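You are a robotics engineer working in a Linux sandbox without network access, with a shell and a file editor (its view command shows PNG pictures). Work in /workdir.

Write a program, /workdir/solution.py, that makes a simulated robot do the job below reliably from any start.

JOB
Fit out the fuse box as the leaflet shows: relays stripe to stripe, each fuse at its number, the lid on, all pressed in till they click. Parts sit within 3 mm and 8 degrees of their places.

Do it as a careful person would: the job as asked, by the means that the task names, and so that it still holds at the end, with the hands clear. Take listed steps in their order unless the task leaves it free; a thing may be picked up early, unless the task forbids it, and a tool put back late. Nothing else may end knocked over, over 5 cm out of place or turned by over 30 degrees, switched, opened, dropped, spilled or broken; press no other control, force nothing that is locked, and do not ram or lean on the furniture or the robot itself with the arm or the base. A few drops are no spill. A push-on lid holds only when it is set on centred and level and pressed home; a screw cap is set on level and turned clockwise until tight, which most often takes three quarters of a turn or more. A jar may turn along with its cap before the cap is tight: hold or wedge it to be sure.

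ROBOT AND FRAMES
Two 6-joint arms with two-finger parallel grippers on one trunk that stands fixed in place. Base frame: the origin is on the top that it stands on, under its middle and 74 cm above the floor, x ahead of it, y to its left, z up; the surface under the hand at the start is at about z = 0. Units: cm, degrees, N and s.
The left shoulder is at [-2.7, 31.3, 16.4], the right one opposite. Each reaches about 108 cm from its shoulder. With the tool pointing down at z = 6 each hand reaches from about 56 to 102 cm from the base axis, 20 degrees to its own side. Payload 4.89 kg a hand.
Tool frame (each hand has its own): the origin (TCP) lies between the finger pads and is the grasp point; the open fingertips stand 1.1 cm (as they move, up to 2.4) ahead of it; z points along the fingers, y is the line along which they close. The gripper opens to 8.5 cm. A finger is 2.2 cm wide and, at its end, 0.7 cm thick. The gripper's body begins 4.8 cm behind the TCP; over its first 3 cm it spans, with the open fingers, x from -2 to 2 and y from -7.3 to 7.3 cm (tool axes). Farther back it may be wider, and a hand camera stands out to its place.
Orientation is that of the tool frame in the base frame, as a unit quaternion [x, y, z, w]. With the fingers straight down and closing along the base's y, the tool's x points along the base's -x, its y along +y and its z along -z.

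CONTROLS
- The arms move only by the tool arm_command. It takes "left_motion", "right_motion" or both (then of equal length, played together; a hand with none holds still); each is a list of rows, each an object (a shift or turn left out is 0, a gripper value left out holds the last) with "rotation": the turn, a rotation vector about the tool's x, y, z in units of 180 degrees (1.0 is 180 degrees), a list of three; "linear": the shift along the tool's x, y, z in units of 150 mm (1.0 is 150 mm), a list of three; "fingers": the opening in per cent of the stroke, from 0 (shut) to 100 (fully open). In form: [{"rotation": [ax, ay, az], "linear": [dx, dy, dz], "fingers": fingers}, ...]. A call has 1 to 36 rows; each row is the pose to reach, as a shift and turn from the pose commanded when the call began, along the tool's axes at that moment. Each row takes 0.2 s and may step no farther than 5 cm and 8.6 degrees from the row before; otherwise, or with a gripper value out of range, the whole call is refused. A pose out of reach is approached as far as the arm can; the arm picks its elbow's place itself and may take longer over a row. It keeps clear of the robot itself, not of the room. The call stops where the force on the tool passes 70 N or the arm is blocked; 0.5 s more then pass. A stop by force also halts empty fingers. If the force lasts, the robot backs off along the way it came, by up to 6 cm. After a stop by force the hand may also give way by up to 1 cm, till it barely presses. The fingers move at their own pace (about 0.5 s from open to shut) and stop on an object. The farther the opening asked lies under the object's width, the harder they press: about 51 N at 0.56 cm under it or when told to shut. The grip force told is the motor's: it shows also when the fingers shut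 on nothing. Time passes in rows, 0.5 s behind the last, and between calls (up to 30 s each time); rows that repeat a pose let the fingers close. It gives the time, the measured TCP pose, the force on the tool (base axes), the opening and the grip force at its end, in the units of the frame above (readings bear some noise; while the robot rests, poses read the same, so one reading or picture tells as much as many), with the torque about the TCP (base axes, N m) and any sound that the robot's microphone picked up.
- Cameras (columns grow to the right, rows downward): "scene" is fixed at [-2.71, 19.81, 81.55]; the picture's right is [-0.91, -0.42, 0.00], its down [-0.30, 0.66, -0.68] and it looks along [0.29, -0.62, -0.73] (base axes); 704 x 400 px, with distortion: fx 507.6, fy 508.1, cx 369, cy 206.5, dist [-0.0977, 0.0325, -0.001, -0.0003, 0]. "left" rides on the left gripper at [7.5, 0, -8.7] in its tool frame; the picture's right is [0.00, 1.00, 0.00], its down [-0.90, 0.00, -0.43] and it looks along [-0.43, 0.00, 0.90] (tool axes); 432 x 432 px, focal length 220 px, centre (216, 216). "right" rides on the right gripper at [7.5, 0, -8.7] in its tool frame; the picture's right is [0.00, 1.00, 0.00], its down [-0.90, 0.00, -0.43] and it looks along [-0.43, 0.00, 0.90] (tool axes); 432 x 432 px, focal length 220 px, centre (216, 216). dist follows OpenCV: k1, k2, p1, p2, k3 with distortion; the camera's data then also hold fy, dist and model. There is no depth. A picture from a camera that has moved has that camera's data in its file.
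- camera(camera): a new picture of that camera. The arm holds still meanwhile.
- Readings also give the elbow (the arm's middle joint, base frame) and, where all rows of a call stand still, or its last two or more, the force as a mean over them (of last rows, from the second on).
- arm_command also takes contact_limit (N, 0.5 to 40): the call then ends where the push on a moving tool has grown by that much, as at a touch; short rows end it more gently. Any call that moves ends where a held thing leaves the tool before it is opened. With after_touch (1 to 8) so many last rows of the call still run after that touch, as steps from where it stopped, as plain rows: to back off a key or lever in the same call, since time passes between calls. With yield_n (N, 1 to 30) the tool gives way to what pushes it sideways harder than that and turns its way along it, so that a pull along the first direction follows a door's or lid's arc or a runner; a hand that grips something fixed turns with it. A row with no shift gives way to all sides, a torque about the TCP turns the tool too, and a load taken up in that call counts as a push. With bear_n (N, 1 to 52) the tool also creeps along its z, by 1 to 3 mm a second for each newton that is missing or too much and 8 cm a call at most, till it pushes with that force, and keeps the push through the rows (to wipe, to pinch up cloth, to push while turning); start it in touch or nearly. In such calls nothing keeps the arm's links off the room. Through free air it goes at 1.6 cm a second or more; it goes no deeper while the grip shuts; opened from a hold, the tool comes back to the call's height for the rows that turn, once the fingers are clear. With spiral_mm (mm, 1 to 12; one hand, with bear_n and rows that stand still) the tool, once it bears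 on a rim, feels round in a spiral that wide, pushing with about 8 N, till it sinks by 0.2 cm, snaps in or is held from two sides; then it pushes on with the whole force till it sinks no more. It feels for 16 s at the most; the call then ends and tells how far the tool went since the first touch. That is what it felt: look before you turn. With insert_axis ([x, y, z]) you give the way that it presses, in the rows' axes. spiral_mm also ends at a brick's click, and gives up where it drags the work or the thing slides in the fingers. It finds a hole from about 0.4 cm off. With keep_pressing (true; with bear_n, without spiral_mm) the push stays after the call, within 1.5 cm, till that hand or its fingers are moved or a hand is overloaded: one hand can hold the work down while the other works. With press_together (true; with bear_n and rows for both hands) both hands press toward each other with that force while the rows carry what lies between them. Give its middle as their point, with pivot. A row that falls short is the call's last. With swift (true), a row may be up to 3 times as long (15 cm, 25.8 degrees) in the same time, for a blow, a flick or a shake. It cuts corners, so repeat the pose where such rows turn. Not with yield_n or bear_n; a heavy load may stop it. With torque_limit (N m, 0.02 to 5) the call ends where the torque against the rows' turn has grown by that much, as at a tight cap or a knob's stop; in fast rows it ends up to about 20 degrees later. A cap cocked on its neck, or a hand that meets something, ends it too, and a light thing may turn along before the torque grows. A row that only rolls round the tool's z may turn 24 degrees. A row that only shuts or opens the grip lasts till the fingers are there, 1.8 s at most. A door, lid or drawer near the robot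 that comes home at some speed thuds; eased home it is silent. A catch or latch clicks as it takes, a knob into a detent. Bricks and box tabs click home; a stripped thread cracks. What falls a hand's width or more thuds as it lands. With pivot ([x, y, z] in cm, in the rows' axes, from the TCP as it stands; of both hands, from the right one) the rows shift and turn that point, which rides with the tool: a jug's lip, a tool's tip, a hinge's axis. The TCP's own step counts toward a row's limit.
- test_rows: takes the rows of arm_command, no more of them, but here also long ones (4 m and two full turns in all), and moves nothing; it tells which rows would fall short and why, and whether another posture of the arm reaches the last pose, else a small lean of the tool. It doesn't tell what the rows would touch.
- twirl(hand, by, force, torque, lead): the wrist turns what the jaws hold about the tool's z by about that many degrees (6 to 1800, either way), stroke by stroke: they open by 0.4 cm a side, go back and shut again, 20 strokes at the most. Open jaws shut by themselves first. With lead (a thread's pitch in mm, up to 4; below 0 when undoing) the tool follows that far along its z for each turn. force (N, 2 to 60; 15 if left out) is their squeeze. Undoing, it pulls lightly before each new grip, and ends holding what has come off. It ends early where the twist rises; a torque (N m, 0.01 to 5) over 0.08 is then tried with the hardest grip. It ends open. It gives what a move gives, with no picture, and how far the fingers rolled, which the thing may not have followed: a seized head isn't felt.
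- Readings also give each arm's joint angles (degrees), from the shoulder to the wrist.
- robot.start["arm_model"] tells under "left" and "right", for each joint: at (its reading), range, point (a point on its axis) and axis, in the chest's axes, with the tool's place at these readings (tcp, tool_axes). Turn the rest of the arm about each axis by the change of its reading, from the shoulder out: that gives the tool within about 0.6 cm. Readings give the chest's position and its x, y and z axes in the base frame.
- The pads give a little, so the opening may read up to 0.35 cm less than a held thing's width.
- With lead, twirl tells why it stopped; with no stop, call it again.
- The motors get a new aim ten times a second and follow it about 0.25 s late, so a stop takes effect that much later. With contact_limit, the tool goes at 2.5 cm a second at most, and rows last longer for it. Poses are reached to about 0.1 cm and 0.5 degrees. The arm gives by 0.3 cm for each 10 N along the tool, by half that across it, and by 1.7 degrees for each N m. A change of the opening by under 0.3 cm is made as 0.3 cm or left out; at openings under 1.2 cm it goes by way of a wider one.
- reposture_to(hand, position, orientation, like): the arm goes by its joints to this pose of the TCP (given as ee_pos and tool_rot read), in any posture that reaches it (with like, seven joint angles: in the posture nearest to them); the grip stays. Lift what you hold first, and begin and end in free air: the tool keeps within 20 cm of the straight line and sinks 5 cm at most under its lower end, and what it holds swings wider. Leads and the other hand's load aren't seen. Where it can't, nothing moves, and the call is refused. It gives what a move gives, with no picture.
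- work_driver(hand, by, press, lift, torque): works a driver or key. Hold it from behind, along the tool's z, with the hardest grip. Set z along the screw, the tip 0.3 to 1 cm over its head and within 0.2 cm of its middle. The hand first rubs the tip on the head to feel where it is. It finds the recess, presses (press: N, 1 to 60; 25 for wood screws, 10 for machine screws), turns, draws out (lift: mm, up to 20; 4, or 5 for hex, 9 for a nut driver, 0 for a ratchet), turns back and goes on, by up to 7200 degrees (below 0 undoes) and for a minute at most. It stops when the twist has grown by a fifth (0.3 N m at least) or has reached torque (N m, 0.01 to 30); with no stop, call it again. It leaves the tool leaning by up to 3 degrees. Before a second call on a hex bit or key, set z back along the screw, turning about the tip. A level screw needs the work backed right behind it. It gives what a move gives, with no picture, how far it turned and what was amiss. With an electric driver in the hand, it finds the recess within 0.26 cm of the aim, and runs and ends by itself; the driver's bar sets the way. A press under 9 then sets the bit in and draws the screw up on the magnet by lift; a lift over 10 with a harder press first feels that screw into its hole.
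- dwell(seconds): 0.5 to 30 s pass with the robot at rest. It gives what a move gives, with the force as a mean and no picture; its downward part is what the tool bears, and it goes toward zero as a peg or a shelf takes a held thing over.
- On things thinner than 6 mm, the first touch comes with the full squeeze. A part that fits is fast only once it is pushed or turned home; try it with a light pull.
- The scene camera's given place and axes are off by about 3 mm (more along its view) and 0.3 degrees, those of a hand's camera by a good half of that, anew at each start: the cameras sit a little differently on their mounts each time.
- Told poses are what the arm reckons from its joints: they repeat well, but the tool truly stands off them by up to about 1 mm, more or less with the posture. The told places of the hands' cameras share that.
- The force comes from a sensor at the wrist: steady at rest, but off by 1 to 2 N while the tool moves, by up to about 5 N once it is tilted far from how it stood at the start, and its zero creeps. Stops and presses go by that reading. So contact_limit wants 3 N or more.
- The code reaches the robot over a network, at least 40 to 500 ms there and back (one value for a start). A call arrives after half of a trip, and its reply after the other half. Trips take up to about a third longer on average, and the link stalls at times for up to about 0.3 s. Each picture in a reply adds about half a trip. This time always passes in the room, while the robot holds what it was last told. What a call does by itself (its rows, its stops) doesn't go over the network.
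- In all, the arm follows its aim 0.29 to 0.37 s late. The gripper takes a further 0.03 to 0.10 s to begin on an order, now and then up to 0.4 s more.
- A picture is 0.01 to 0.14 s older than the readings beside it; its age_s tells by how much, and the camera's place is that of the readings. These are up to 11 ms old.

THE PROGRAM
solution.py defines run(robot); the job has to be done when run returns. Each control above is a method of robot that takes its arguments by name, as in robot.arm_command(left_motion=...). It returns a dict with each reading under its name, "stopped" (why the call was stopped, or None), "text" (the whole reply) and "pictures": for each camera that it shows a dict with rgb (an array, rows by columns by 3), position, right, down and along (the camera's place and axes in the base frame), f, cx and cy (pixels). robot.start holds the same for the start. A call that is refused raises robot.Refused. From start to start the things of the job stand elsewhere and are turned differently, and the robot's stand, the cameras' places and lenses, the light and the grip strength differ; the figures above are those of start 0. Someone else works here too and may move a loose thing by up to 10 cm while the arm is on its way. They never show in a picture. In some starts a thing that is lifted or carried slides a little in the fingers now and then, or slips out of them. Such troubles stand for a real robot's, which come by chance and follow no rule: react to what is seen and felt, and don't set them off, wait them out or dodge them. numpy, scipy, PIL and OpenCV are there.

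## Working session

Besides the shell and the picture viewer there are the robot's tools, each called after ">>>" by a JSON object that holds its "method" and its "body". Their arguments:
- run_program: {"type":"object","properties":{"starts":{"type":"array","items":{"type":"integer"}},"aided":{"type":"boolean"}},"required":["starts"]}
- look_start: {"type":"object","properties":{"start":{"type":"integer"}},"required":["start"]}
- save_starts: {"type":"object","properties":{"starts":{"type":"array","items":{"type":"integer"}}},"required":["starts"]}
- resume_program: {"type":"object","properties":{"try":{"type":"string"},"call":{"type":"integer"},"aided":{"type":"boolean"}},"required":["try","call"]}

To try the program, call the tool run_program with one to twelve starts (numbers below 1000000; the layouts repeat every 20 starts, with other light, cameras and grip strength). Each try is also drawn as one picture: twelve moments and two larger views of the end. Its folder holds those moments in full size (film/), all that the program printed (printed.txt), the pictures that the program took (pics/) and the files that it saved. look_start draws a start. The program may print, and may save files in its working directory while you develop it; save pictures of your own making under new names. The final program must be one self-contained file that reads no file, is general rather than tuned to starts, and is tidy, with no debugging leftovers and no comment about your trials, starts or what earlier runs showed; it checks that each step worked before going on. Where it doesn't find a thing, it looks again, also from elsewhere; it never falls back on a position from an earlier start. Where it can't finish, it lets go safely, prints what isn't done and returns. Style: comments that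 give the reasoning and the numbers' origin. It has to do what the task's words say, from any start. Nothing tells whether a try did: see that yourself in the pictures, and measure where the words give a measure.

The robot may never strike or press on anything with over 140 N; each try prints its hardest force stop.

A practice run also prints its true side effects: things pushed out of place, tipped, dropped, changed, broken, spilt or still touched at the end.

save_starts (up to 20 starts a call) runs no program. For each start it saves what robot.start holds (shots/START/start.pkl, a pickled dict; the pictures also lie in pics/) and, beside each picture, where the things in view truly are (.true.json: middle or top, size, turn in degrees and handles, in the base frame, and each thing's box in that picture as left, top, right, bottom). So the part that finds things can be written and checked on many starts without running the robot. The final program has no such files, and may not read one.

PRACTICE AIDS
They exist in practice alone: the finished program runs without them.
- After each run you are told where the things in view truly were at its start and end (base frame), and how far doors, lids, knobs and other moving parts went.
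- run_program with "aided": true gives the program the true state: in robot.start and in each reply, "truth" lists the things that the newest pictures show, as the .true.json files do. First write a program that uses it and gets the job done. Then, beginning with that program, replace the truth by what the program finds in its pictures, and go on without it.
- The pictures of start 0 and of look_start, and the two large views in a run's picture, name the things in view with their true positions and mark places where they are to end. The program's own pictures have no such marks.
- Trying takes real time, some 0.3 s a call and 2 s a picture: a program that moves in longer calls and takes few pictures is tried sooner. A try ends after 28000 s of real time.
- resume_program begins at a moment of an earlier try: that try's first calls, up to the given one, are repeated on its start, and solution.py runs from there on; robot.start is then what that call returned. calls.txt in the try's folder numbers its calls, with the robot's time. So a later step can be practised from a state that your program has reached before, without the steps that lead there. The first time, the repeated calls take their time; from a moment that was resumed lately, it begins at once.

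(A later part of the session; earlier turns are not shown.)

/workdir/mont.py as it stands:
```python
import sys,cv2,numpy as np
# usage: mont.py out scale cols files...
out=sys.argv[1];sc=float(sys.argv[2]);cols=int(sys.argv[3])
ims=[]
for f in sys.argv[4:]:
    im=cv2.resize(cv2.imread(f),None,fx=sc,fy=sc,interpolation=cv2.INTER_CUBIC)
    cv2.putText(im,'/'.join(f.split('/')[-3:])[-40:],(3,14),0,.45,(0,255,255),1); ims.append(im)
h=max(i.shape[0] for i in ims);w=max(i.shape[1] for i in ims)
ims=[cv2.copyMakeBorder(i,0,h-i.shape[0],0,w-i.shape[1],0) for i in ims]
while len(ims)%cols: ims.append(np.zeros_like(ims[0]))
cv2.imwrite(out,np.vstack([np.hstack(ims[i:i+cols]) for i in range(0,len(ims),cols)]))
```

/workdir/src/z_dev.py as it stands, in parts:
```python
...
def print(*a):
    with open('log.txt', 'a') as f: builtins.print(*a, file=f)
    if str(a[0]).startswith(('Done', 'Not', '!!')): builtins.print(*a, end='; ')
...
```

>>> {"method": "run_program", "body": {"starts": [58,59,60,61,62,63,64,65,66,67,68,69]}}

```text
start 58: the program ran to its end; ended at 311 s after 160 calls; force stops 0; side effects: none; picture: runs/029_start58/film.png
truly, at the start (base frame, cm): orange fuse middle [16.9, -27.3, 2.3], turned -90.0 degrees; yellow fuse middle [16.9, -17.7, 2.3], turned -90.0 degrees; blue fuse middle [23.1, -22.5, 2.3], turned -90.0 degrees; green fuse middle [16.9, -22.5, 2.3], turned -90.0 degrees; brown fuse middle [23.1, -27.3, 2.3], turned -90.0 degrees; red fuse middle [23.1, -17.7, 2.3], turned -90.0 degrees; black relay middle [14.5, -62.5, 2.6], turned -90.0 degrees; grey relay middle [14.5, -74.5, 2.6], turned -90.0 degrees; black relay middle [14.5, -68.5, 2.6], turned -90.0 degrees; fuse box lid middle [29.3, -72.6, 3.3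], turned -99.0 degrees; ball mast middle [26.5, 3.0, 5.3], turned -90.0 degrees; brass finial middle [27.5, 10.0, 2.1], turned -90.0 degrees; vane arrow middle [35.0, 19.5, 2.5], turned -90.0 degrees; vane bearing middle [18.5, 3.0, 0.5], turned -90.0 degrees; east arm middle [27.9, 24.2, 4.3], turned -90.0 degrees; compass cover middle [20.0, 10.0, 0.6], turned -90.0 degrees
truly, at the end (base frame, cm): orange fuse middle [27.8, -38.2, 4.9], turned -90.0 degrees; yellow fuse middle [27.8, -40.9, 4.9], turned -90.0 degrees; blue fuse middle [27.8, -43.6, 4.9], turned -90.0 degrees; green fuse middle [27.8, -46.3, 4.9], turned -90.0 degrees; brown fuse middle [27.8, -49.0, 4.9], turned -90.0 degrees; red fuse middle [27.8, -51.8, 4.9], turned -90.0 degrees; black relay middle [33.5, -39.6, 5.2], turned -90.0 degrees; grey relay middle [33.5, -45.0, 5.2], turned -90.0 degrees; black relay middle [33.5, -50.4, 5.2], turned -90.0 degrees; fuse box lid middle [30.0, -45.0, 6.9], turned -90.0 degrees; leaflet middle [50.2, -43.7, 13.3], turned -91.0 degrees; vane arrow middle [35.0, 19.5, 2.5], turned -90.0 degrees; east arm middle [27.9, 24.2, 4.3], turned -90.0 degrees; brass finial middle [27.5, 10.0, 2.1], turned -90.0 degrees; ball mast middle [26.5, 3.0, 5.3], turned -90.0 degrees; west arm middle [22.3, 23.3, 4.3], turned -90.0 degrees
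Done: three relays, six fuses and the lid have clicked in.

start 59: the program ran to its end; ended at 302 s after 160 calls; force stops 0; side effects: none; picture: runs/029_start59/film.png
truly, at the start (base frame, cm): orange fuse middle [16.9, -27.3, 2.3], turned -90.0 degrees; yellow fuse middle [16.9, -17.7, 2.3], turned -90.0 degrees; blue fuse middle [23.1, -22.5, 2.3], turned -90.0 degrees; green fuse middle [16.9, -22.5, 2.3], turned -90.0 degrees; brown fuse middle [23.1, -27.3, 2.3], turned -90.0 degrees; red fuse middle [23.1, -17.7, 2.3], turned -90.0 degrees; black relay middle [14.5, -62.5, 2.6], turned -90.0 degrees; grey relay middle [14.5, -74.5, 2.6], turned -90.0 degrees; black relay middle [14.5, -68.5, 2.6], turned -90.0 degrees; fuse box lid middle [28.5, -67.1, 3.3], turned -96.0 degrees; ball mast middle [26.5, 3.0, 5.3], turned -90.0 degrees; brass finial middle [27.5, 10.0, 2.1], turned -90.0 degrees; vane bearing middle [18.5, 3.0, 0.5], turned -90.0 degrees; compass cover middle [20.0, 10.0, 0.6], turned -90.0 degrees; vane arrow middle [35.0, 19.5, 2.5], turned -90.0 degrees; east arm middle [27.9, 24.2, 4.3], turned -90.0 degrees
truly, at the end (base frame, cm): orange fuse middle [27.8, -38.2, 4.9], turned -90.0 degrees; yellow fuse middle [27.8, -40.9, 4.9], turned -90.0 degrees; blue fuse middle [27.8, -43.6, 4.9], turned -90.0 degrees; green fuse middle [27.8, -46.3, 4.9], turned -90.0 degrees; brown fuse middle [27.8, -49.0, 4.9], turned -90.0 degrees; red fuse middle [27.8, -51.8, 4.9], turned -90.0 degrees; black relay middle [33.5, -50.4, 5.2], turned -90.0 degrees; grey relay middle [33.6, -45.0, 5.2], turned -90.0 degrees; black relay middle [33.5, -39.6, 5.2], turned -90.0 degrees; fuse box lid middle [30.0, -45.0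, 6.9], turned -90.0 degrees; leaflet middle [50.0, -45.2, 13.3], turned -91.0 degrees; ball mast middle [26.5, 3.0, 5.3], turned -90.0 degrees; vane arrow middle [35.0, 19.5, 2.5], turned -90.0 degrees; brass finial middle [27.5, 10.0, 2.1], turned -90.0 degrees; east arm middle [27.9, 24.2, 4.3], turned -90.0 degrees; west arm middle [22.3, 23.3, 4.3], turned -90.0 degrees
Done: three relays, six fuses and the lid have clicked in.

start 60: the program ran to its end; ended at 365 s after 160 calls; force stops 0; side effects: none; picture: runs/029_start60/film.png
truly, at the start (base frame, cm): orange fuse middle [16.9, -27.3, 2.3], turned -90.0 degrees; yellow fuse middle [16.9, -17.7, 2.3], turned -90.0 degrees; blue fuse middle [23.1, -22.5, 2.3], turned -90.0 degrees; green fuse middle [16.9, -22.5, 2.3], turned -90.0 degrees; brown fuse middle [23.1, -27.3, 2.3], turned -90.0 degrees; red fuse middle [23.1, -17.7, 2.3], turned -90.0 degrees; black relay middle [14.5, -62.5, 2.6], turned -90.0 degrees; grey relay middle [14.5, -74.5, 2.6], turned -90.0 degrees; black relay middle [14.5, -68.5, 2.6], turned -90.0 degrees; fuse box lid middle [31.2, -71.9, 3.3], turned -90.0 degrees; ball mast middle [26.5, 3.0, 5.3], turned -90.0 degrees; brass finial middle [27.5, 10.0, 2.1], turned -90.0 degrees; vane bearing middle [18.5, 3.0, 0.5], turned -90.0 degrees; vane arrow middle [35.0, 19.5, 2.5], turned -90.0 degrees; compass cover middle [20.0, 10.0, 0.6], turned -90.0 degrees; east arm middle [27.9, 24.2, 4.3], turned -90.0 degrees
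truly, at the end (base frame, cm): orange fuse middle [27.8, -38.2, 4.9], turned -90.0 degrees; yellow fuse middle [27.8, -40.9, 4.9], turned -90.0 degrees; blue fuse middle [27.8, -43.6, 4.9], turned -90.0 degrees; green fuse middle [27.8, -46.3, 4.9], turned -90.0 degrees; brown fuse middle [27.8, -49.0, 4.9], turned -90.0 degrees; red fuse middle [27.8, -51.8, 4.9], turned -90.0 degrees; black relay middle [33.5, -39.6, 5.2], turned -90.0 degrees; grey relay middle [33.5, -45.0, 5.2], turned -90.0 degrees; black relay middle [33.5, -50.4, 5.2], turned -90.0 degrees; fuse box lid middle [30.0, -45.0, 6.9], turned -90.0 degrees; leaflet middle [50.1, -45.0, 13.3], turned -90.0 degrees; vane arrow middle [35.0, 19.5, 2.5], turned -90.0 degrees; east arm middle [27.9, 24.2, 4.3], turned -90.0 degrees; ball mast middle [26.5, 3.0, 5.3], turned -90.0 degrees; brass finial middle [27.5, 10.0, 2.1], turned -90.0 degrees; west arm middle [22.3, 23.3, 4.3], turned -90.0 degrees
Done: three relays, six fuses and the lid have clicked in.

start 61: the program ran to its end; ended at 301 s after 160 calls; force stops 0; side effects: none; picture: runs/029_start61/film.png
truly, at the start (base frame, cm): orange fuse middle [16.9, -27.3, 2.3], turned -90.0 degrees; yellow fuse middle [16.9, -17.7, 2.3], turned -90.0 degrees; blue fuse middle [23.1, -22.5, 2.3], turned -90.0 degrees; green fuse middle [16.9, -22.5, 2.3], turned -90.0 degrees; brown fuse middle [23.1, -27.3, 2.3], turned -90.0 degrees; red fuse middle [23.1, -17.7, 2.3], turned -90.0 degrees; black relay middle [14.5, -62.5, 2.6], turned -90.0 degrees; grey relay middle [14.5, -74.5, 2.6], turned -90.0 degrees; black relay middle [14.5, -68.5, 2.6], turned -90.0 degrees; fuse box lid middle [29.7, -69.9, 3.3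], turned -70.0 degrees; ball mast middle [26.5, 3.0, 5.3], turned -90.0 degrees; brass finial middle [27.5, 10.0, 2.1], turned -90.0 degrees; vane bearing middle [18.5, 3.0, 0.5], turned -90.0 degrees; vane arrow middle [35.0, 19.5, 2.5], turned -90.0 degrees; compass cover middle [20.0, 10.0, 0.6], turned -90.0 degrees; east arm middle [27.9, 24.2, 4.3], turned -90.0 degrees
truly, at the end (base frame, cm): orange fuse middle [27.8, -38.2, 4.9], turned -90.0 degrees; yellow fuse middle [27.8, -40.9, 4.9], turned -90.0 degrees; blue fuse middle [27.8, -43.6, 4.9], turned -90.0 degrees; green fuse middle [27.8, -46.3, 4.9], turned -90.0 degrees; brown fuse middle [27.8, -49.0, 4.9], turned -90.0 degrees; red fuse middle [27.8, -51.8, 4.9], turned -90.0 degrees; black relay middle [33.5, -39.6, 5.2], turned -90.0 degrees; grey relay middle [33.5, -45.0, 5.2], turned -91.0 degrees; black relay middle [33.5, -50.4, 5.2], turned -90.0 degrees; fuse box lid middle [30.0, -45.0, 6.9], turned -90.0 degrees; leaflet middle [50.1, -45.0, 13.3], turned -90.0 degrees; vane arrow middle [35.0, 19.5, 2.5], turned -90.0 degrees; ball mast middle [26.5, 3.0, 5.3], turned -90.0 degrees; brass finial middle [27.5, 10.0, 2.1], turned -90.0 degrees; east arm middle [27.9, 24.2, 4.3], turned -90.0 degrees; west arm middle [22.3, 23.3, 4.3], turned -90.0 degrees
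Done: three relays, six fuses and the lid have clicked in.

start 62: the program ran to its end; ended at 358 s after 168 calls; force stops 0; side effects: none; picture: runs/029_start62/film.png
truly, at the start (base frame, cm): orange fuse middle [16.9, -27.3, 2.3], turned -90.0 degrees; yellow fuse middle [16.9, -17.7, 2.3], turned -90.0 degrees; blue fuse middle [23.1, -22.5, 2.3], turned -90.0 degrees; green fuse middle [16.9, -22.5, 2.3], turned -90.0 degrees; brown fuse middle [23.1, -27.3, 2.3], turned -90.0 degrees; red fuse middle [23.1, -17.7, 2.3], turned -90.0 degrees; black relay middle [14.5, -62.5, 2.6], turned -90.0 degrees; grey relay middle [14.5, -74.5, 2.6], turned -90.0 degrees; black relay middle [14.5, -68.5, 2.6], turned -90.0 degrees; fuse box lid middle [32.4, -67.6, 3.3], turned -91.0 degrees; leaflet middle [50.1, -45.0, 13.3], turned -90.0 degrees; ball mast middle [26.5, 3.0, 5.3], turned -90.0 degrees; brass finial middle [27.5, 10.0, 2.1], turned -90.0 degrees; vane arrow middle [35.0, 19.5, 2.5], turned -90.0 degrees; vane bearing middle [18.5, 3.0, 0.5], turned -90.0 degrees; compass cover middle [20.0, 10.0, 0.6], turned -90.0 degrees
truly, at the end (base frame, cm): orange fuse middle [27.8, -38.3, 4.9], turned -90.0 degrees; yellow fuse middle [27.8, -41.0, 4.9], turned -90.0 degrees; blue fuse middle [27.8, -43.7, 4.9], turned -90.0 degrees; green fuse middle [27.8, -46.4, 4.9], turned -90.0 degrees; brown fuse middle [27.8, -49.1, 4.9], turned -90.0 degrees; red fuse middle [27.8, -51.8, 4.9], turned -90.0 degrees; black relay middle [33.5, -39.6, 5.2], turned -90.0 degrees; grey relay middle [33.5, -45.0, 5.2], turned -90.0 degrees; black relay middle [33.5, -50.4, 5.2], turned -91.0 degrees; fuse box lid middle [30.0,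 -45.0, 6.9], turned -90.0 degrees; leaflet middle [50.1, -45.0, 13.3], turned -90.0 degrees; vane arrow middle [35.0, 19.5, 2.5], turned -90.0 degrees; ball mast middle [26.5, 3.0, 5.3], turned -90.0 degrees; east arm middle [27.9, 24.2, 4.3], turned -90.0 degrees; brass finial middle [27.5, 10.0, 2.1], turned -90.0 degrees; compass cover middle [20.0, 10.0, 0.6], turned -90.0 degrees
Done: three relays, six fuses and the lid have clicked in.

start 63: the program ran to its end; ended at 332 s after 160 calls; force stops 0; side effects: none; picture: runs/029_start63/film.png
truly, at the start (base frame, cm): orange fuse middle [16.9, -27.3, 2.3], turned -90.0 degrees; yellow fuse middle [16.9, -17.7, 2.3], turned -90.0 degrees; blue fuse middle [23.1, -22.5, 2.3], turned -90.0 degrees; green fuse middle [16.9, -22.5, 2.3], turned -90.0 degrees; brown fuse middle [23.1, -27.3, 2.3], turned -90.0 degrees; red fuse middle [23.1, -17.7, 2.3], turned -90.0 degrees; black relay middle [14.5, -62.5, 2.6], turned -90.0 degrees; grey relay middle [14.5, -74.5, 2.6], turned -90.0 degrees; black relay middle [14.5, -68.5, 2.6], turned -90.0 degrees; fuse box lid middle [28.2, -70.8, 3.3], turned -70.0 degrees; ball mast middle [26.5, 3.0, 5.3], turned -90.0 degrees; brass finial middle [27.5, 10.0, 2.1], turned -90.0 degrees; vane bearing middle [18.5, 3.0, 0.5], turned -90.0 degrees; compass cover middle [20.0, 10.0, 0.6], turned -90.0 degrees; vane arrow middle [35.0, 19.5, 2.5], turned -90.0 degrees; east arm middle [27.9, 24.2, 4.3], turned -90.0 degrees
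truly, at the end (base frame, cm): orange fuse middle [27.8, -38.2, 4.9], turned -90.0 degrees; yellow fuse middle [27.8, -40.9, 4.9], turned -90.0 degrees; blue fuse middle [27.8, -43.6, 4.9], turned -90.0 degrees; green fuse middle [27.8, -46.3, 4.9], turned -90.0 degrees; brown fuse middle [27.8, -49.0, 4.9], turned -90.0 degrees; red fuse middle [27.8, -51.8, 4.9], turned -90.0 degrees; black relay middle [33.5, -39.6, 5.2], turned -90.0 degrees; grey relay middle [33.5, -45.0, 5.2], turned -90.0 degrees; black relay middle [33.5, -50.4, 5.2], turned -90.0 degrees; fuse box lid middle [30.0, -45.0, 6.9], turned -90.0 degrees; leaflet middle [50.1, -45.0, 13.3], turned -90.0 degrees; vane arrow middle [35.0, 19.5, 2.5], turned -90.0 degrees; ball mast middle [26.5, 3.0, 5.3], turned -90.0 degrees; brass finial middle [27.5, 10.0, 2.1], turned -90.0 degrees; east arm middle [27.9, 24.2, 4.3], turned -90.0 degrees; west arm middle [22.3, 23.3, 4.3], turned -90.0 degrees
Done: three relays, six fuses and the lid have clicked in.

start 64: the program ran to its end; ended at 357 s after 160 calls; force stops 0; side effects: none; picture: runs/029_start64/film.png
truly, at the start (base frame, cm): orange fuse middle [16.9, -27.3, 2.3], turned -90.0 degrees; yellow fuse middle [16.9, -17.7, 2.3], turned -90.0 degrees; blue fuse middle [23.1, -22.5, 2.3], turned -90.0 degrees; green fuse middle [16.9, -22.5, 2.3], turned -90.0 degrees; brown fuse middle [23.1, -27.3, 2.3], turned -90.0 degrees; red fuse middle [23.1, -17.7, 2.3], turned -90.0 degrees; black relay middle [14.5, -62.5, 2.6], turned -90.0 degrees; grey relay middle [14.5, -74.5, 2.6], turned -90.0 degrees; black relay middle [14.5, -68.5, 2.6], turned -90.0 degrees; fuse box lid middle [28.3, -68.9, 3.3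], turned -69.0 degrees; ball mast middle [26.5, 3.0, 5.3], turned -90.0 degrees; brass finial middle [27.5, 10.0, 2.1], turned -90.0 degrees; vane arrow middle [35.0, 19.5, 2.5], turned -90.0 degrees; east arm middle [27.9, 24.2, 4.3], turned -90.0 degrees; vane bearing middle [18.5, 3.0, 0.5], turned -90.0 degrees; compass cover middle [20.0, 10.0, 0.6], turned -90.0 degrees
truly, at the end (base frame, cm): orange fuse middle [27.8, -38.2, 4.9], turned -90.0 degrees; yellow fuse middle [27.8, -40.9, 4.9], turned -90.0 degrees; blue fuse middle [27.8, -43.6, 4.9], turned -90.0 degrees; green fuse middle [27.8, -46.3, 4.9], turned -90.0 degrees; brown fuse middle [27.8, -49.0, 4.9], turned -90.0 degrees; red fuse middle [27.8, -51.8, 4.9], turned -90.0 degrees; black relay middle [33.5, -39.6, 5.2], turned -90.0 degrees; grey relay middle [33.5, -45.0, 5.2], turned -90.0 degrees; black relay middle [33.5, -50.4, 5.2], turned -90.0 degrees; fuse box lid middle [30.0, -45.0, 6.9], turned -90.0 degrees; leaflet middle [50.1, -45.0, 13.3], turned -90.0 degrees; vane arrow middle [35.0, 19.5, 2.5], turned -90.0 degrees; east arm middle [27.9, 24.2, 4.3], turned -90.0 degrees; brass finial middle [27.5, 10.0, 2.1], turned -90.0 degrees; ball mast middle [26.5, 3.0, 5.3], turned -90.0 degrees; leaflet middle [49.1, 47.0, 13.3], turned -90.0 degrees
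Done: three relays, six fuses and the lid have clicked in.

start 65: the program ran to its end; ended at 310 s after 160 calls; force stops 0; side effects: none; picture: runs/029_start65/film.png
truly, at the start (base frame, cm): yellow fuse middle [16.9, -17.7, 2.3], turned -90.0 degrees; blue fuse middle [23.1, -22.5, 2.3], turned -90.0 degrees; green fuse middle [16.9, -22.5, 2.3], turned -90.0 degrees; brown fuse middle [23.1, -27.3, 2.3], turned -90.0 degrees; red fuse middle [23.1, -17.7, 2.3], turned -90.0 degrees; black relay middle [14.5, -62.5, 2.6], turned -90.0 degrees; grey relay middle [14.5, -74.5, 2.6], turned -90.0 degrees; black relay middle [14.5, -68.5, 2.6], turned -90.0 degrees; fuse box lid middle [25.5, -71.5, 3.3], turned -95.0 degrees; leaflet middle [50.1, -45.0, 13.3], turned -90.0 degrees; ball mast middle [26.5, 3.0, 5.3], turned -90.0 degrees; brass finial middle [27.5, 10.0, 2.1], turned -90.0 degrees; vane arrow middle [35.0, 19.5, 2.5], turned -90.0 degrees; vane bearing middle [18.5, 3.0, 0.5], turned -90.0 degrees; compass cover middle [20.0, 10.0, 0.6], turned -90.0 degrees; east arm middle [27.9, 24.2, 4.3], turned -90.0 degrees
truly, at the end (base frame, cm): orange fuse middle [27.8, -38.3, 4.9], turned -90.0 degrees; yellow fuse middle [27.8, -41.0, 4.9], turned -90.0 degrees; blue fuse middle [27.8, -43.7, 4.9], turned -90.0 degrees; green fuse middle [27.8, -46.4, 4.9], turned -90.0 degrees; brown fuse middle [27.8, -49.1, 4.9], turned -90.0 degrees; red fuse middle [27.8, -51.8, 4.9], turned -90.0 degrees; black relay middle [33.5, -39.6, 5.2], turned -90.0 degrees; grey relay middle [33.5, -45.0, 5.2], turned -90.0 degrees; black relay middle [33.5, -50.4, 5.2], turned -90.0 degrees; fuse box lid middle [30.0, -45.0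, 6.9], turned -90.0 degrees; leaflet middle [50.1, -45.0, 13.3], turned -90.0 degrees; vane arrow middle [35.0, 19.5, 2.5], turned -90.0 degrees; ball mast middle [26.5, 3.0, 5.3], turned -90.0 degrees; brass finial middle [27.5, 10.0, 2.1], turned -90.0 degrees; east arm middle [27.9, 24.2, 4.3], turned -90.0 degrees; west arm middle [22.3, 23.3, 4.3], turned -90.0 degrees
Done: three relays, six fuses and the lid have clicked in.

start 66: the program ran to its end; ended at 298 s after 160 calls; force stops 0; side effects: none; picture: runs/029_start66/film.png
truly, at the start (base frame, cm): orange fuse middle [16.9, -27.3, 2.3], turned -90.0 degrees; yellow fuse middle [16.9, -17.7, 2.3], turned -90.0 degrees; blue fuse middle [23.1, -22.5, 2.3], turned -90.0 degrees; green fuse middle [16.9, -22.5, 2.3], turned -90.0 degrees; brown fuse middle [23.1, -27.3, 2.3], turned -90.0 degrees; red fuse middle [23.1, -17.7, 2.3], turned -90.0 degrees; black relay middle [14.5, -62.5, 2.6], turned -90.0 degrees; grey relay middle [14.5, -74.5, 2.6], turned -90.0 degrees; black relay middle [14.5, -68.5, 2.6], turned -90.0 degrees; fuse box lid middle [31.3, -68.9, 3.3], turned -87.0 degrees; ball mast middle [26.5, 3.0, 5.3], turned -90.0 degrees; brass finial middle [27.5, 10.0, 2.1], turned -90.0 degrees; vane arrow middle [35.0, 19.5, 2.5], turned -90.0 degrees; vane bearing middle [18.5, 3.0, 0.5], turned -90.0 degrees; east arm middle [27.9, 24.2, 4.3], turned -90.0 degrees; compass cover middle [20.0, 10.0, 0.6], turned -90.0 degrees
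truly, at the end (base frame, cm): orange fuse middle [27.8, -38.2, 4.9], turned -90.0 degrees; yellow fuse middle [27.8, -40.9, 4.9], turned -90.0 degrees; blue fuse middle [27.8, -43.6, 4.9], turned -90.0 degrees; green fuse middle [27.8, -46.3, 4.9], turned -90.0 degrees; brown fuse middle [27.8, -49.0, 4.9], turned -90.0 degrees; red fuse middle [27.8, -51.8, 4.9], turned -90.0 degrees; black relay middle [33.5, -39.6, 5.2], turned -90.0 degrees; grey relay middle [33.5, -45.0, 5.2], turned -90.0 degrees; black relay middle [33.5, -50.4, 5.2], turned -90.0 degrees; fuse box lid middle [30.0, -45.0, 6.9], turned -90.0 degrees; leaflet middle [50.1, -45.0, 13.3], turned -90.0 degrees; vane arrow middle [35.0, 19.5, 2.5], turned -90.0 degrees; east arm middle [27.9, 24.2, 4.3], turned -90.0 degrees; brass finial middle [27.5, 10.0, 2.1], turned -90.0 degrees; ball mast middle [26.5, 3.0, 5.3], turned -90.0 degrees; west arm middle [22.3, 23.3, 4.3], turned -90.0 degrees
Done: three relays, six fuses and the lid have clicked in.

start 67: the program ran to its end; ended at 300 s after 160 calls; force stops 0; side effects: none; picture: runs/029_start67/film.png
truly, at the start (base frame, cm): orange fuse middle [16.9, -27.3, 2.3], turned -90.0 degrees; yellow fuse middle [16.9, -17.7, 2.3], turned -90.0 degrees; blue fuse middle [23.1, -22.5, 2.3], turned -90.0 degrees; green fuse middle [16.9, -22.5, 2.3], turned -90.0 degrees; brown fuse middle [23.1, -27.3, 2.3], turned -90.0 degrees; red fuse middle [23.1, -17.7, 2.3], turned -90.0 degrees; black relay middle [14.5, -62.5, 2.6], turned -90.0 degrees; grey relay middle [14.5, -74.5, 2.6], turned -90.0 degrees; black relay middle [14.5, -68.5, 2.6], turned -90.0 degrees; fuse box lid middle [27.1, -71.3, 3.3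], turned -75.0 degrees; ball mast middle [26.5, 3.0, 5.3], turned -90.0 degrees; brass finial middle [27.5, 10.0, 2.1], turned -90.0 degrees; vane bearing middle [18.5, 3.0, 0.5], turned -90.0 degrees; vane arrow middle [35.0, 19.5, 2.5], turned -90.0 degrees; compass cover middle [20.0, 10.0, 0.6], turned -90.0 degrees; east arm middle [27.9, 24.2, 4.3], turned -90.0 degrees
truly, at the end (base frame, cm): orange fuse middle [27.8, -38.2, 4.9], turned -90.0 degrees; yellow fuse middle [27.8, -40.9, 4.9], turned -90.0 degrees; blue fuse middle [27.8, -43.6, 4.9], turned -90.0 degrees; green fuse middle [27.8, -46.3, 4.9], turned -90.0 degrees; brown fuse middle [27.8, -49.0, 4.9], turned -90.0 degrees; red fuse middle [27.8, -51.8, 4.9], turned -90.0 degrees; black relay middle [33.5, -50.4, 5.2], turned -90.0 degrees; grey relay middle [33.5, -45.0, 5.2], turned -90.0 degrees; black relay middle [33.5, -39.6, 5.2], turned -90.0 degrees; fuse box lid middle [30.0, -45.0, 6.9], turned -90.0 degrees; leaflet middle [50.1, -45.0, 13.3], turned -90.0 degrees; vane arrow middle [35.0, 19.5, 2.5], turned -90.0 degrees; ball mast middle [26.5, 3.0, 5.3], turned -90.0 degrees; east arm middle [27.9, 24.2, 4.3], turned -90.0 degrees; brass finial middle [27.5, 10.0, 2.1], turned -90.0 degrees; west arm middle [22.3, 23.3, 4.3], turned -90.0 degrees
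Done: three relays, six fuses and the lid have clicked in.

start 68: the program ran to its end; ended at 320 s after 160 calls; force stops 0; side effects: none; picture: runs/029_start68/film.png
truly, at the start (base frame, cm): orange fuse middle [16.9, -27.3, 2.3], turned -90.0 degrees; yellow fuse middle [16.9, -17.7, 2.3], turned -90.0 degrees; blue fuse middle [23.1, -22.5, 2.3], turned -90.0 degrees; green fuse middle [16.9, -22.5, 2.3], turned -90.0 degrees; brown fuse middle [23.1, -27.3, 2.3], turned -90.0 degrees; red fuse middle [23.1, -17.7, 2.3], turned -90.0 degrees; black relay middle [14.5, -62.5, 2.6], turned -90.0 degrees; grey relay middle [14.5, -74.5, 2.6], turned -90.0 degrees; black relay middle [14.5, -68.5, 2.6], turned -90.0 degrees; fuse box lid middle [30.8, -69.3, 3.3], turned -83.0 degrees; ball mast middle [26.5, 3.0, 5.3], turned -90.0 degrees; brass finial middle [27.5, 10.0, 2.1], turned -90.0 degrees; vane arrow middle [35.0, 19.5, 2.5], turned -90.0 degrees; vane bearing middle [18.5, 3.0, 0.5], turned -90.0 degrees; compass cover middle [20.0, 10.0, 0.6], turned -90.0 degrees; east arm middle [27.9, 24.2, 4.3], turned -90.0 degrees
truly, at the end (base frame, cm): orange fuse middle [27.8, -38.2, 4.9], turned -90.0 degrees; yellow fuse middle [27.8, -40.9, 4.9], turned -90.0 degrees; blue fuse middle [27.8, -43.6, 4.9], turned -90.0 degrees; green fuse middle [27.8, -46.3, 4.9], turned -90.0 degrees; brown fuse middle [27.8, -49.0, 4.9], turned -90.0 degrees; red fuse middle [27.8, -51.8, 4.9], turned -90.0 degrees; black relay middle [33.5, -39.6, 5.2], turned -89.0 degrees; grey relay middle [33.5, -45.0, 5.2], turned -89.0 degrees; black relay middle [33.5, -50.4, 5.2], turned -90.0 degrees; fuse box lid middle [30.0, -45.0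, 6.9], turned -90.0 degrees; leaflet middle [50.0, -46.9, 13.3], turned -91.0 degrees; vane arrow middle [35.0, 19.5, 2.5], turned -90.0 degrees; east arm middle [27.9, 24.2, 4.3], turned -90.0 degrees; ball mast middle [26.5, 3.0, 5.3], turned -90.0 degrees; brass finial middle [27.5, 10.0, 2.1], turned -90.0 degrees; west arm middle [22.3, 23.3, 4.3], turned -90.0 degrees
Done: three relays, six fuses and the lid have clicked in.

start 69: the program ran to its end; ended at 292 s after 160 calls; force stops 0; side effects: none; picture: runs/029_start69/film.png
truly, at the start (base frame, cm): orange fuse middle [16.9, -27.3, 2.3], turned -90.0 degrees; yellow fuse middle [16.9, -17.7, 2.3], turned -90.0 degrees; blue fuse middle [23.1, -22.5, 2.3], turned -90.0 degrees; green fuse middle [16.9, -22.5, 2.3], turned -90.0 degrees; brown fuse middle [23.1, -27.3, 2.3], turned -90.0 degrees; red fuse middle [23.1, -17.7, 2.3], turned -90.0 degrees; black relay middle [14.5, -62.5, 2.6], turned -90.0 degrees; grey relay middle [14.5, -74.5, 2.6], turned -90.0 degrees; black relay middle [14.5, -68.5, 2.6], turned -90.0 degrees; fuse box lid middle [29.7, -72.7, 3.3], turned -104.0 degrees; ball mast middle [26.5, 3.0, 5.3], turned -90.0 degrees; brass finial middle [27.5, 10.0, 2.1], turned -90.0 degrees; vane bearing middle [18.5, 3.0, 0.5], turned -90.0 degrees; compass cover middle [20.0, 10.0, 0.6], turned -90.0 degrees; vane arrow middle [35.0, 19.5, 2.5], turned -90.0 degrees; east arm middle [27.9, 24.2, 4.3], turned -90.0 degrees
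truly, at the end (base frame, cm): orange fuse middle [27.8, -38.3, 4.9], turned -90.0 degrees; yellow fuse middle [27.8, -41.0, 4.9], turned -90.0 degrees; blue fuse middle [27.8, -43.7, 4.9], turned -90.0 degrees; green fuse middle [27.8, -46.4, 4.9], turned -90.0 degrees; brown fuse middle [27.8, -49.1, 4.9], turned -90.0 degrees; red fuse middle [27.8, -51.8, 4.9], turned -90.0 degrees; black relay middle [33.5, -39.6, 5.2], turned -90.0 degrees; grey relay middle [33.5, -45.0, 5.2], turned -90.0 degrees; black relay middle [33.5, -50.4, 5.2], turned -90.0 degrees; fuse box lid middle [30.0, -45.0, 6.9], turned -90.0 degrees; leaflet middle [50.1, -45.0, 13.3], turned -90.0 degrees; vane arrow middle [35.0, 19.5, 2.5], turned -90.0 degrees; ball mast middle [26.5, 3.0, 5.3], turned -90.0 degrees; brass finial middle [27.5, 10.0, 2.1], turned -90.0 degrees; east arm middle [27.9, 24.2, 4.3], turned -90.0 degrees; west arm middle [22.3, 23.3, 4.3], turned -90.0 degrees
Done: three relays, six fuses and the lid have clicked in.
```

```bash
cd /workdir; for s in 61 62; do awk '{printf "%s", substr($4,1,1)}' runs/029_start$s/calls.txt | sed 's/ttac/\nttac/g' | tr '\n' ' '; echo; done; ls runs/029_start62/pics/*right.png | wc -l;  ls runs/029_start61/pics/*right.png | wc -l; python3 mont.py /tmp/m.png 0.7 4 $(ls runs/029_start62/pics/*right.png | tail -8); python3 - <<'E'
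import cv2
im=cv2.imread('/workdir/runs/029_start62/film.png'); print(im.shape); h=im.shape[0]
c=im[int(h*0.58):]; cv2.imwrite('/tmp/e.png',cv2.resize(c,None,fx=1100/c.shape[1],fy=1100/c.shape[1],interpolation=cv2.INTER_AREA))
E
```

```text
atactactactac ttacaaaaaaaaac ttac ttacaaaaaaaaac ttacaaaaaaaaactt ttacaaaaaaaaac ttacaaaaaaaaac ttacaaaaaaaaac ttacaaaaaaaaac ttacaaaaaaaaac ttacaaaaaaaaac ttacaaaaaaaaaca
atactactactac ttacaaaaaaaaac ttac ttac ttacaaaaaaaaac ttacaaaaaaaaactt ttacaaaaaaaaac ttacaaaaaaaaac ttacaaaaaaaaac ttacaaaaaaaaac ttac ttacaaaaaaaaac ttacaaaaaaaaac ttacaaaaaaaaaca
28
26
(1000, 1280, 3)
```

View /tmp/m.png

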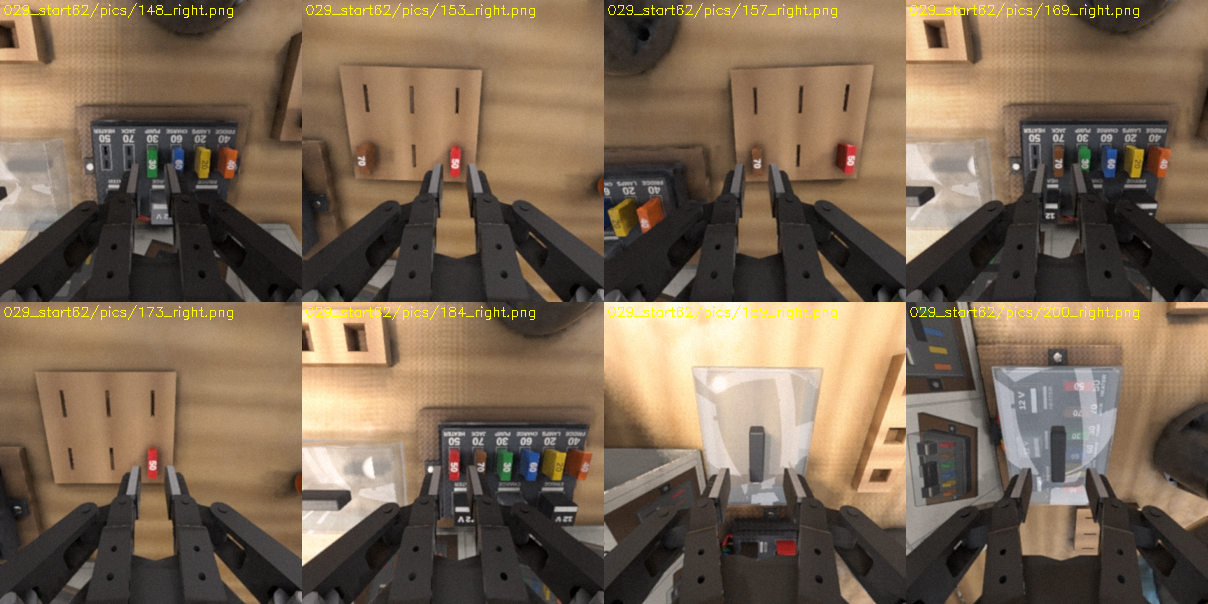

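View /tmp/e.png

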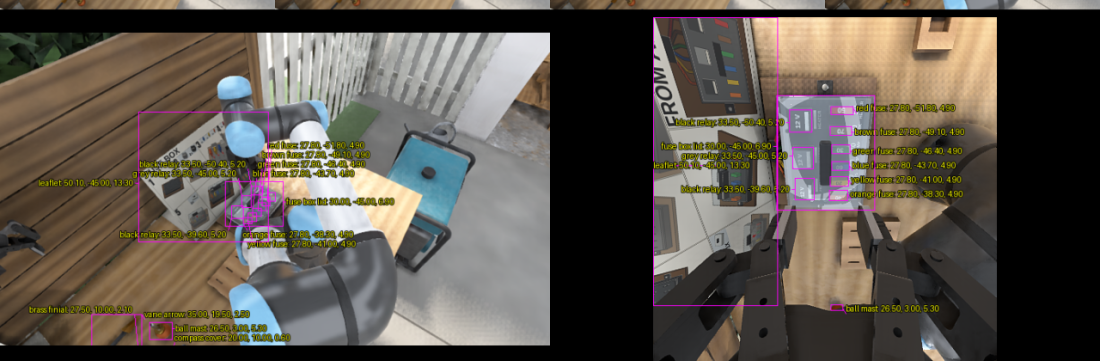

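```bash
cd /workdir && md5sum solution.py runs/029_start69/solution.py && tail -12 solution.py
```

```text
aed0ff3eb616cd4e61dfc281e327b554  solution.py
aed0ff3eb616cd4e61dfc281e327b554  runs/029_start69/solution.py
    robot.arm_command(left_motion=[{"linear": (shift / 15 * k / 5).tolist()} for k in range(1, 6)])


def run(robot):
    move_left_hand_aside(robot)
    job = Job(robot)
    try:
        job.work()
        print("Done: three relays, six fuses and the lid have clicked in.")
    except Unfinished as why:
        print(f"Not done: {why}. Still to fit: {', '.join(job.to_do)}.")
    job.hand.move(at_level(job.hand.pose, 24))    # the hand is empty by now, and goes up clear of it all
```

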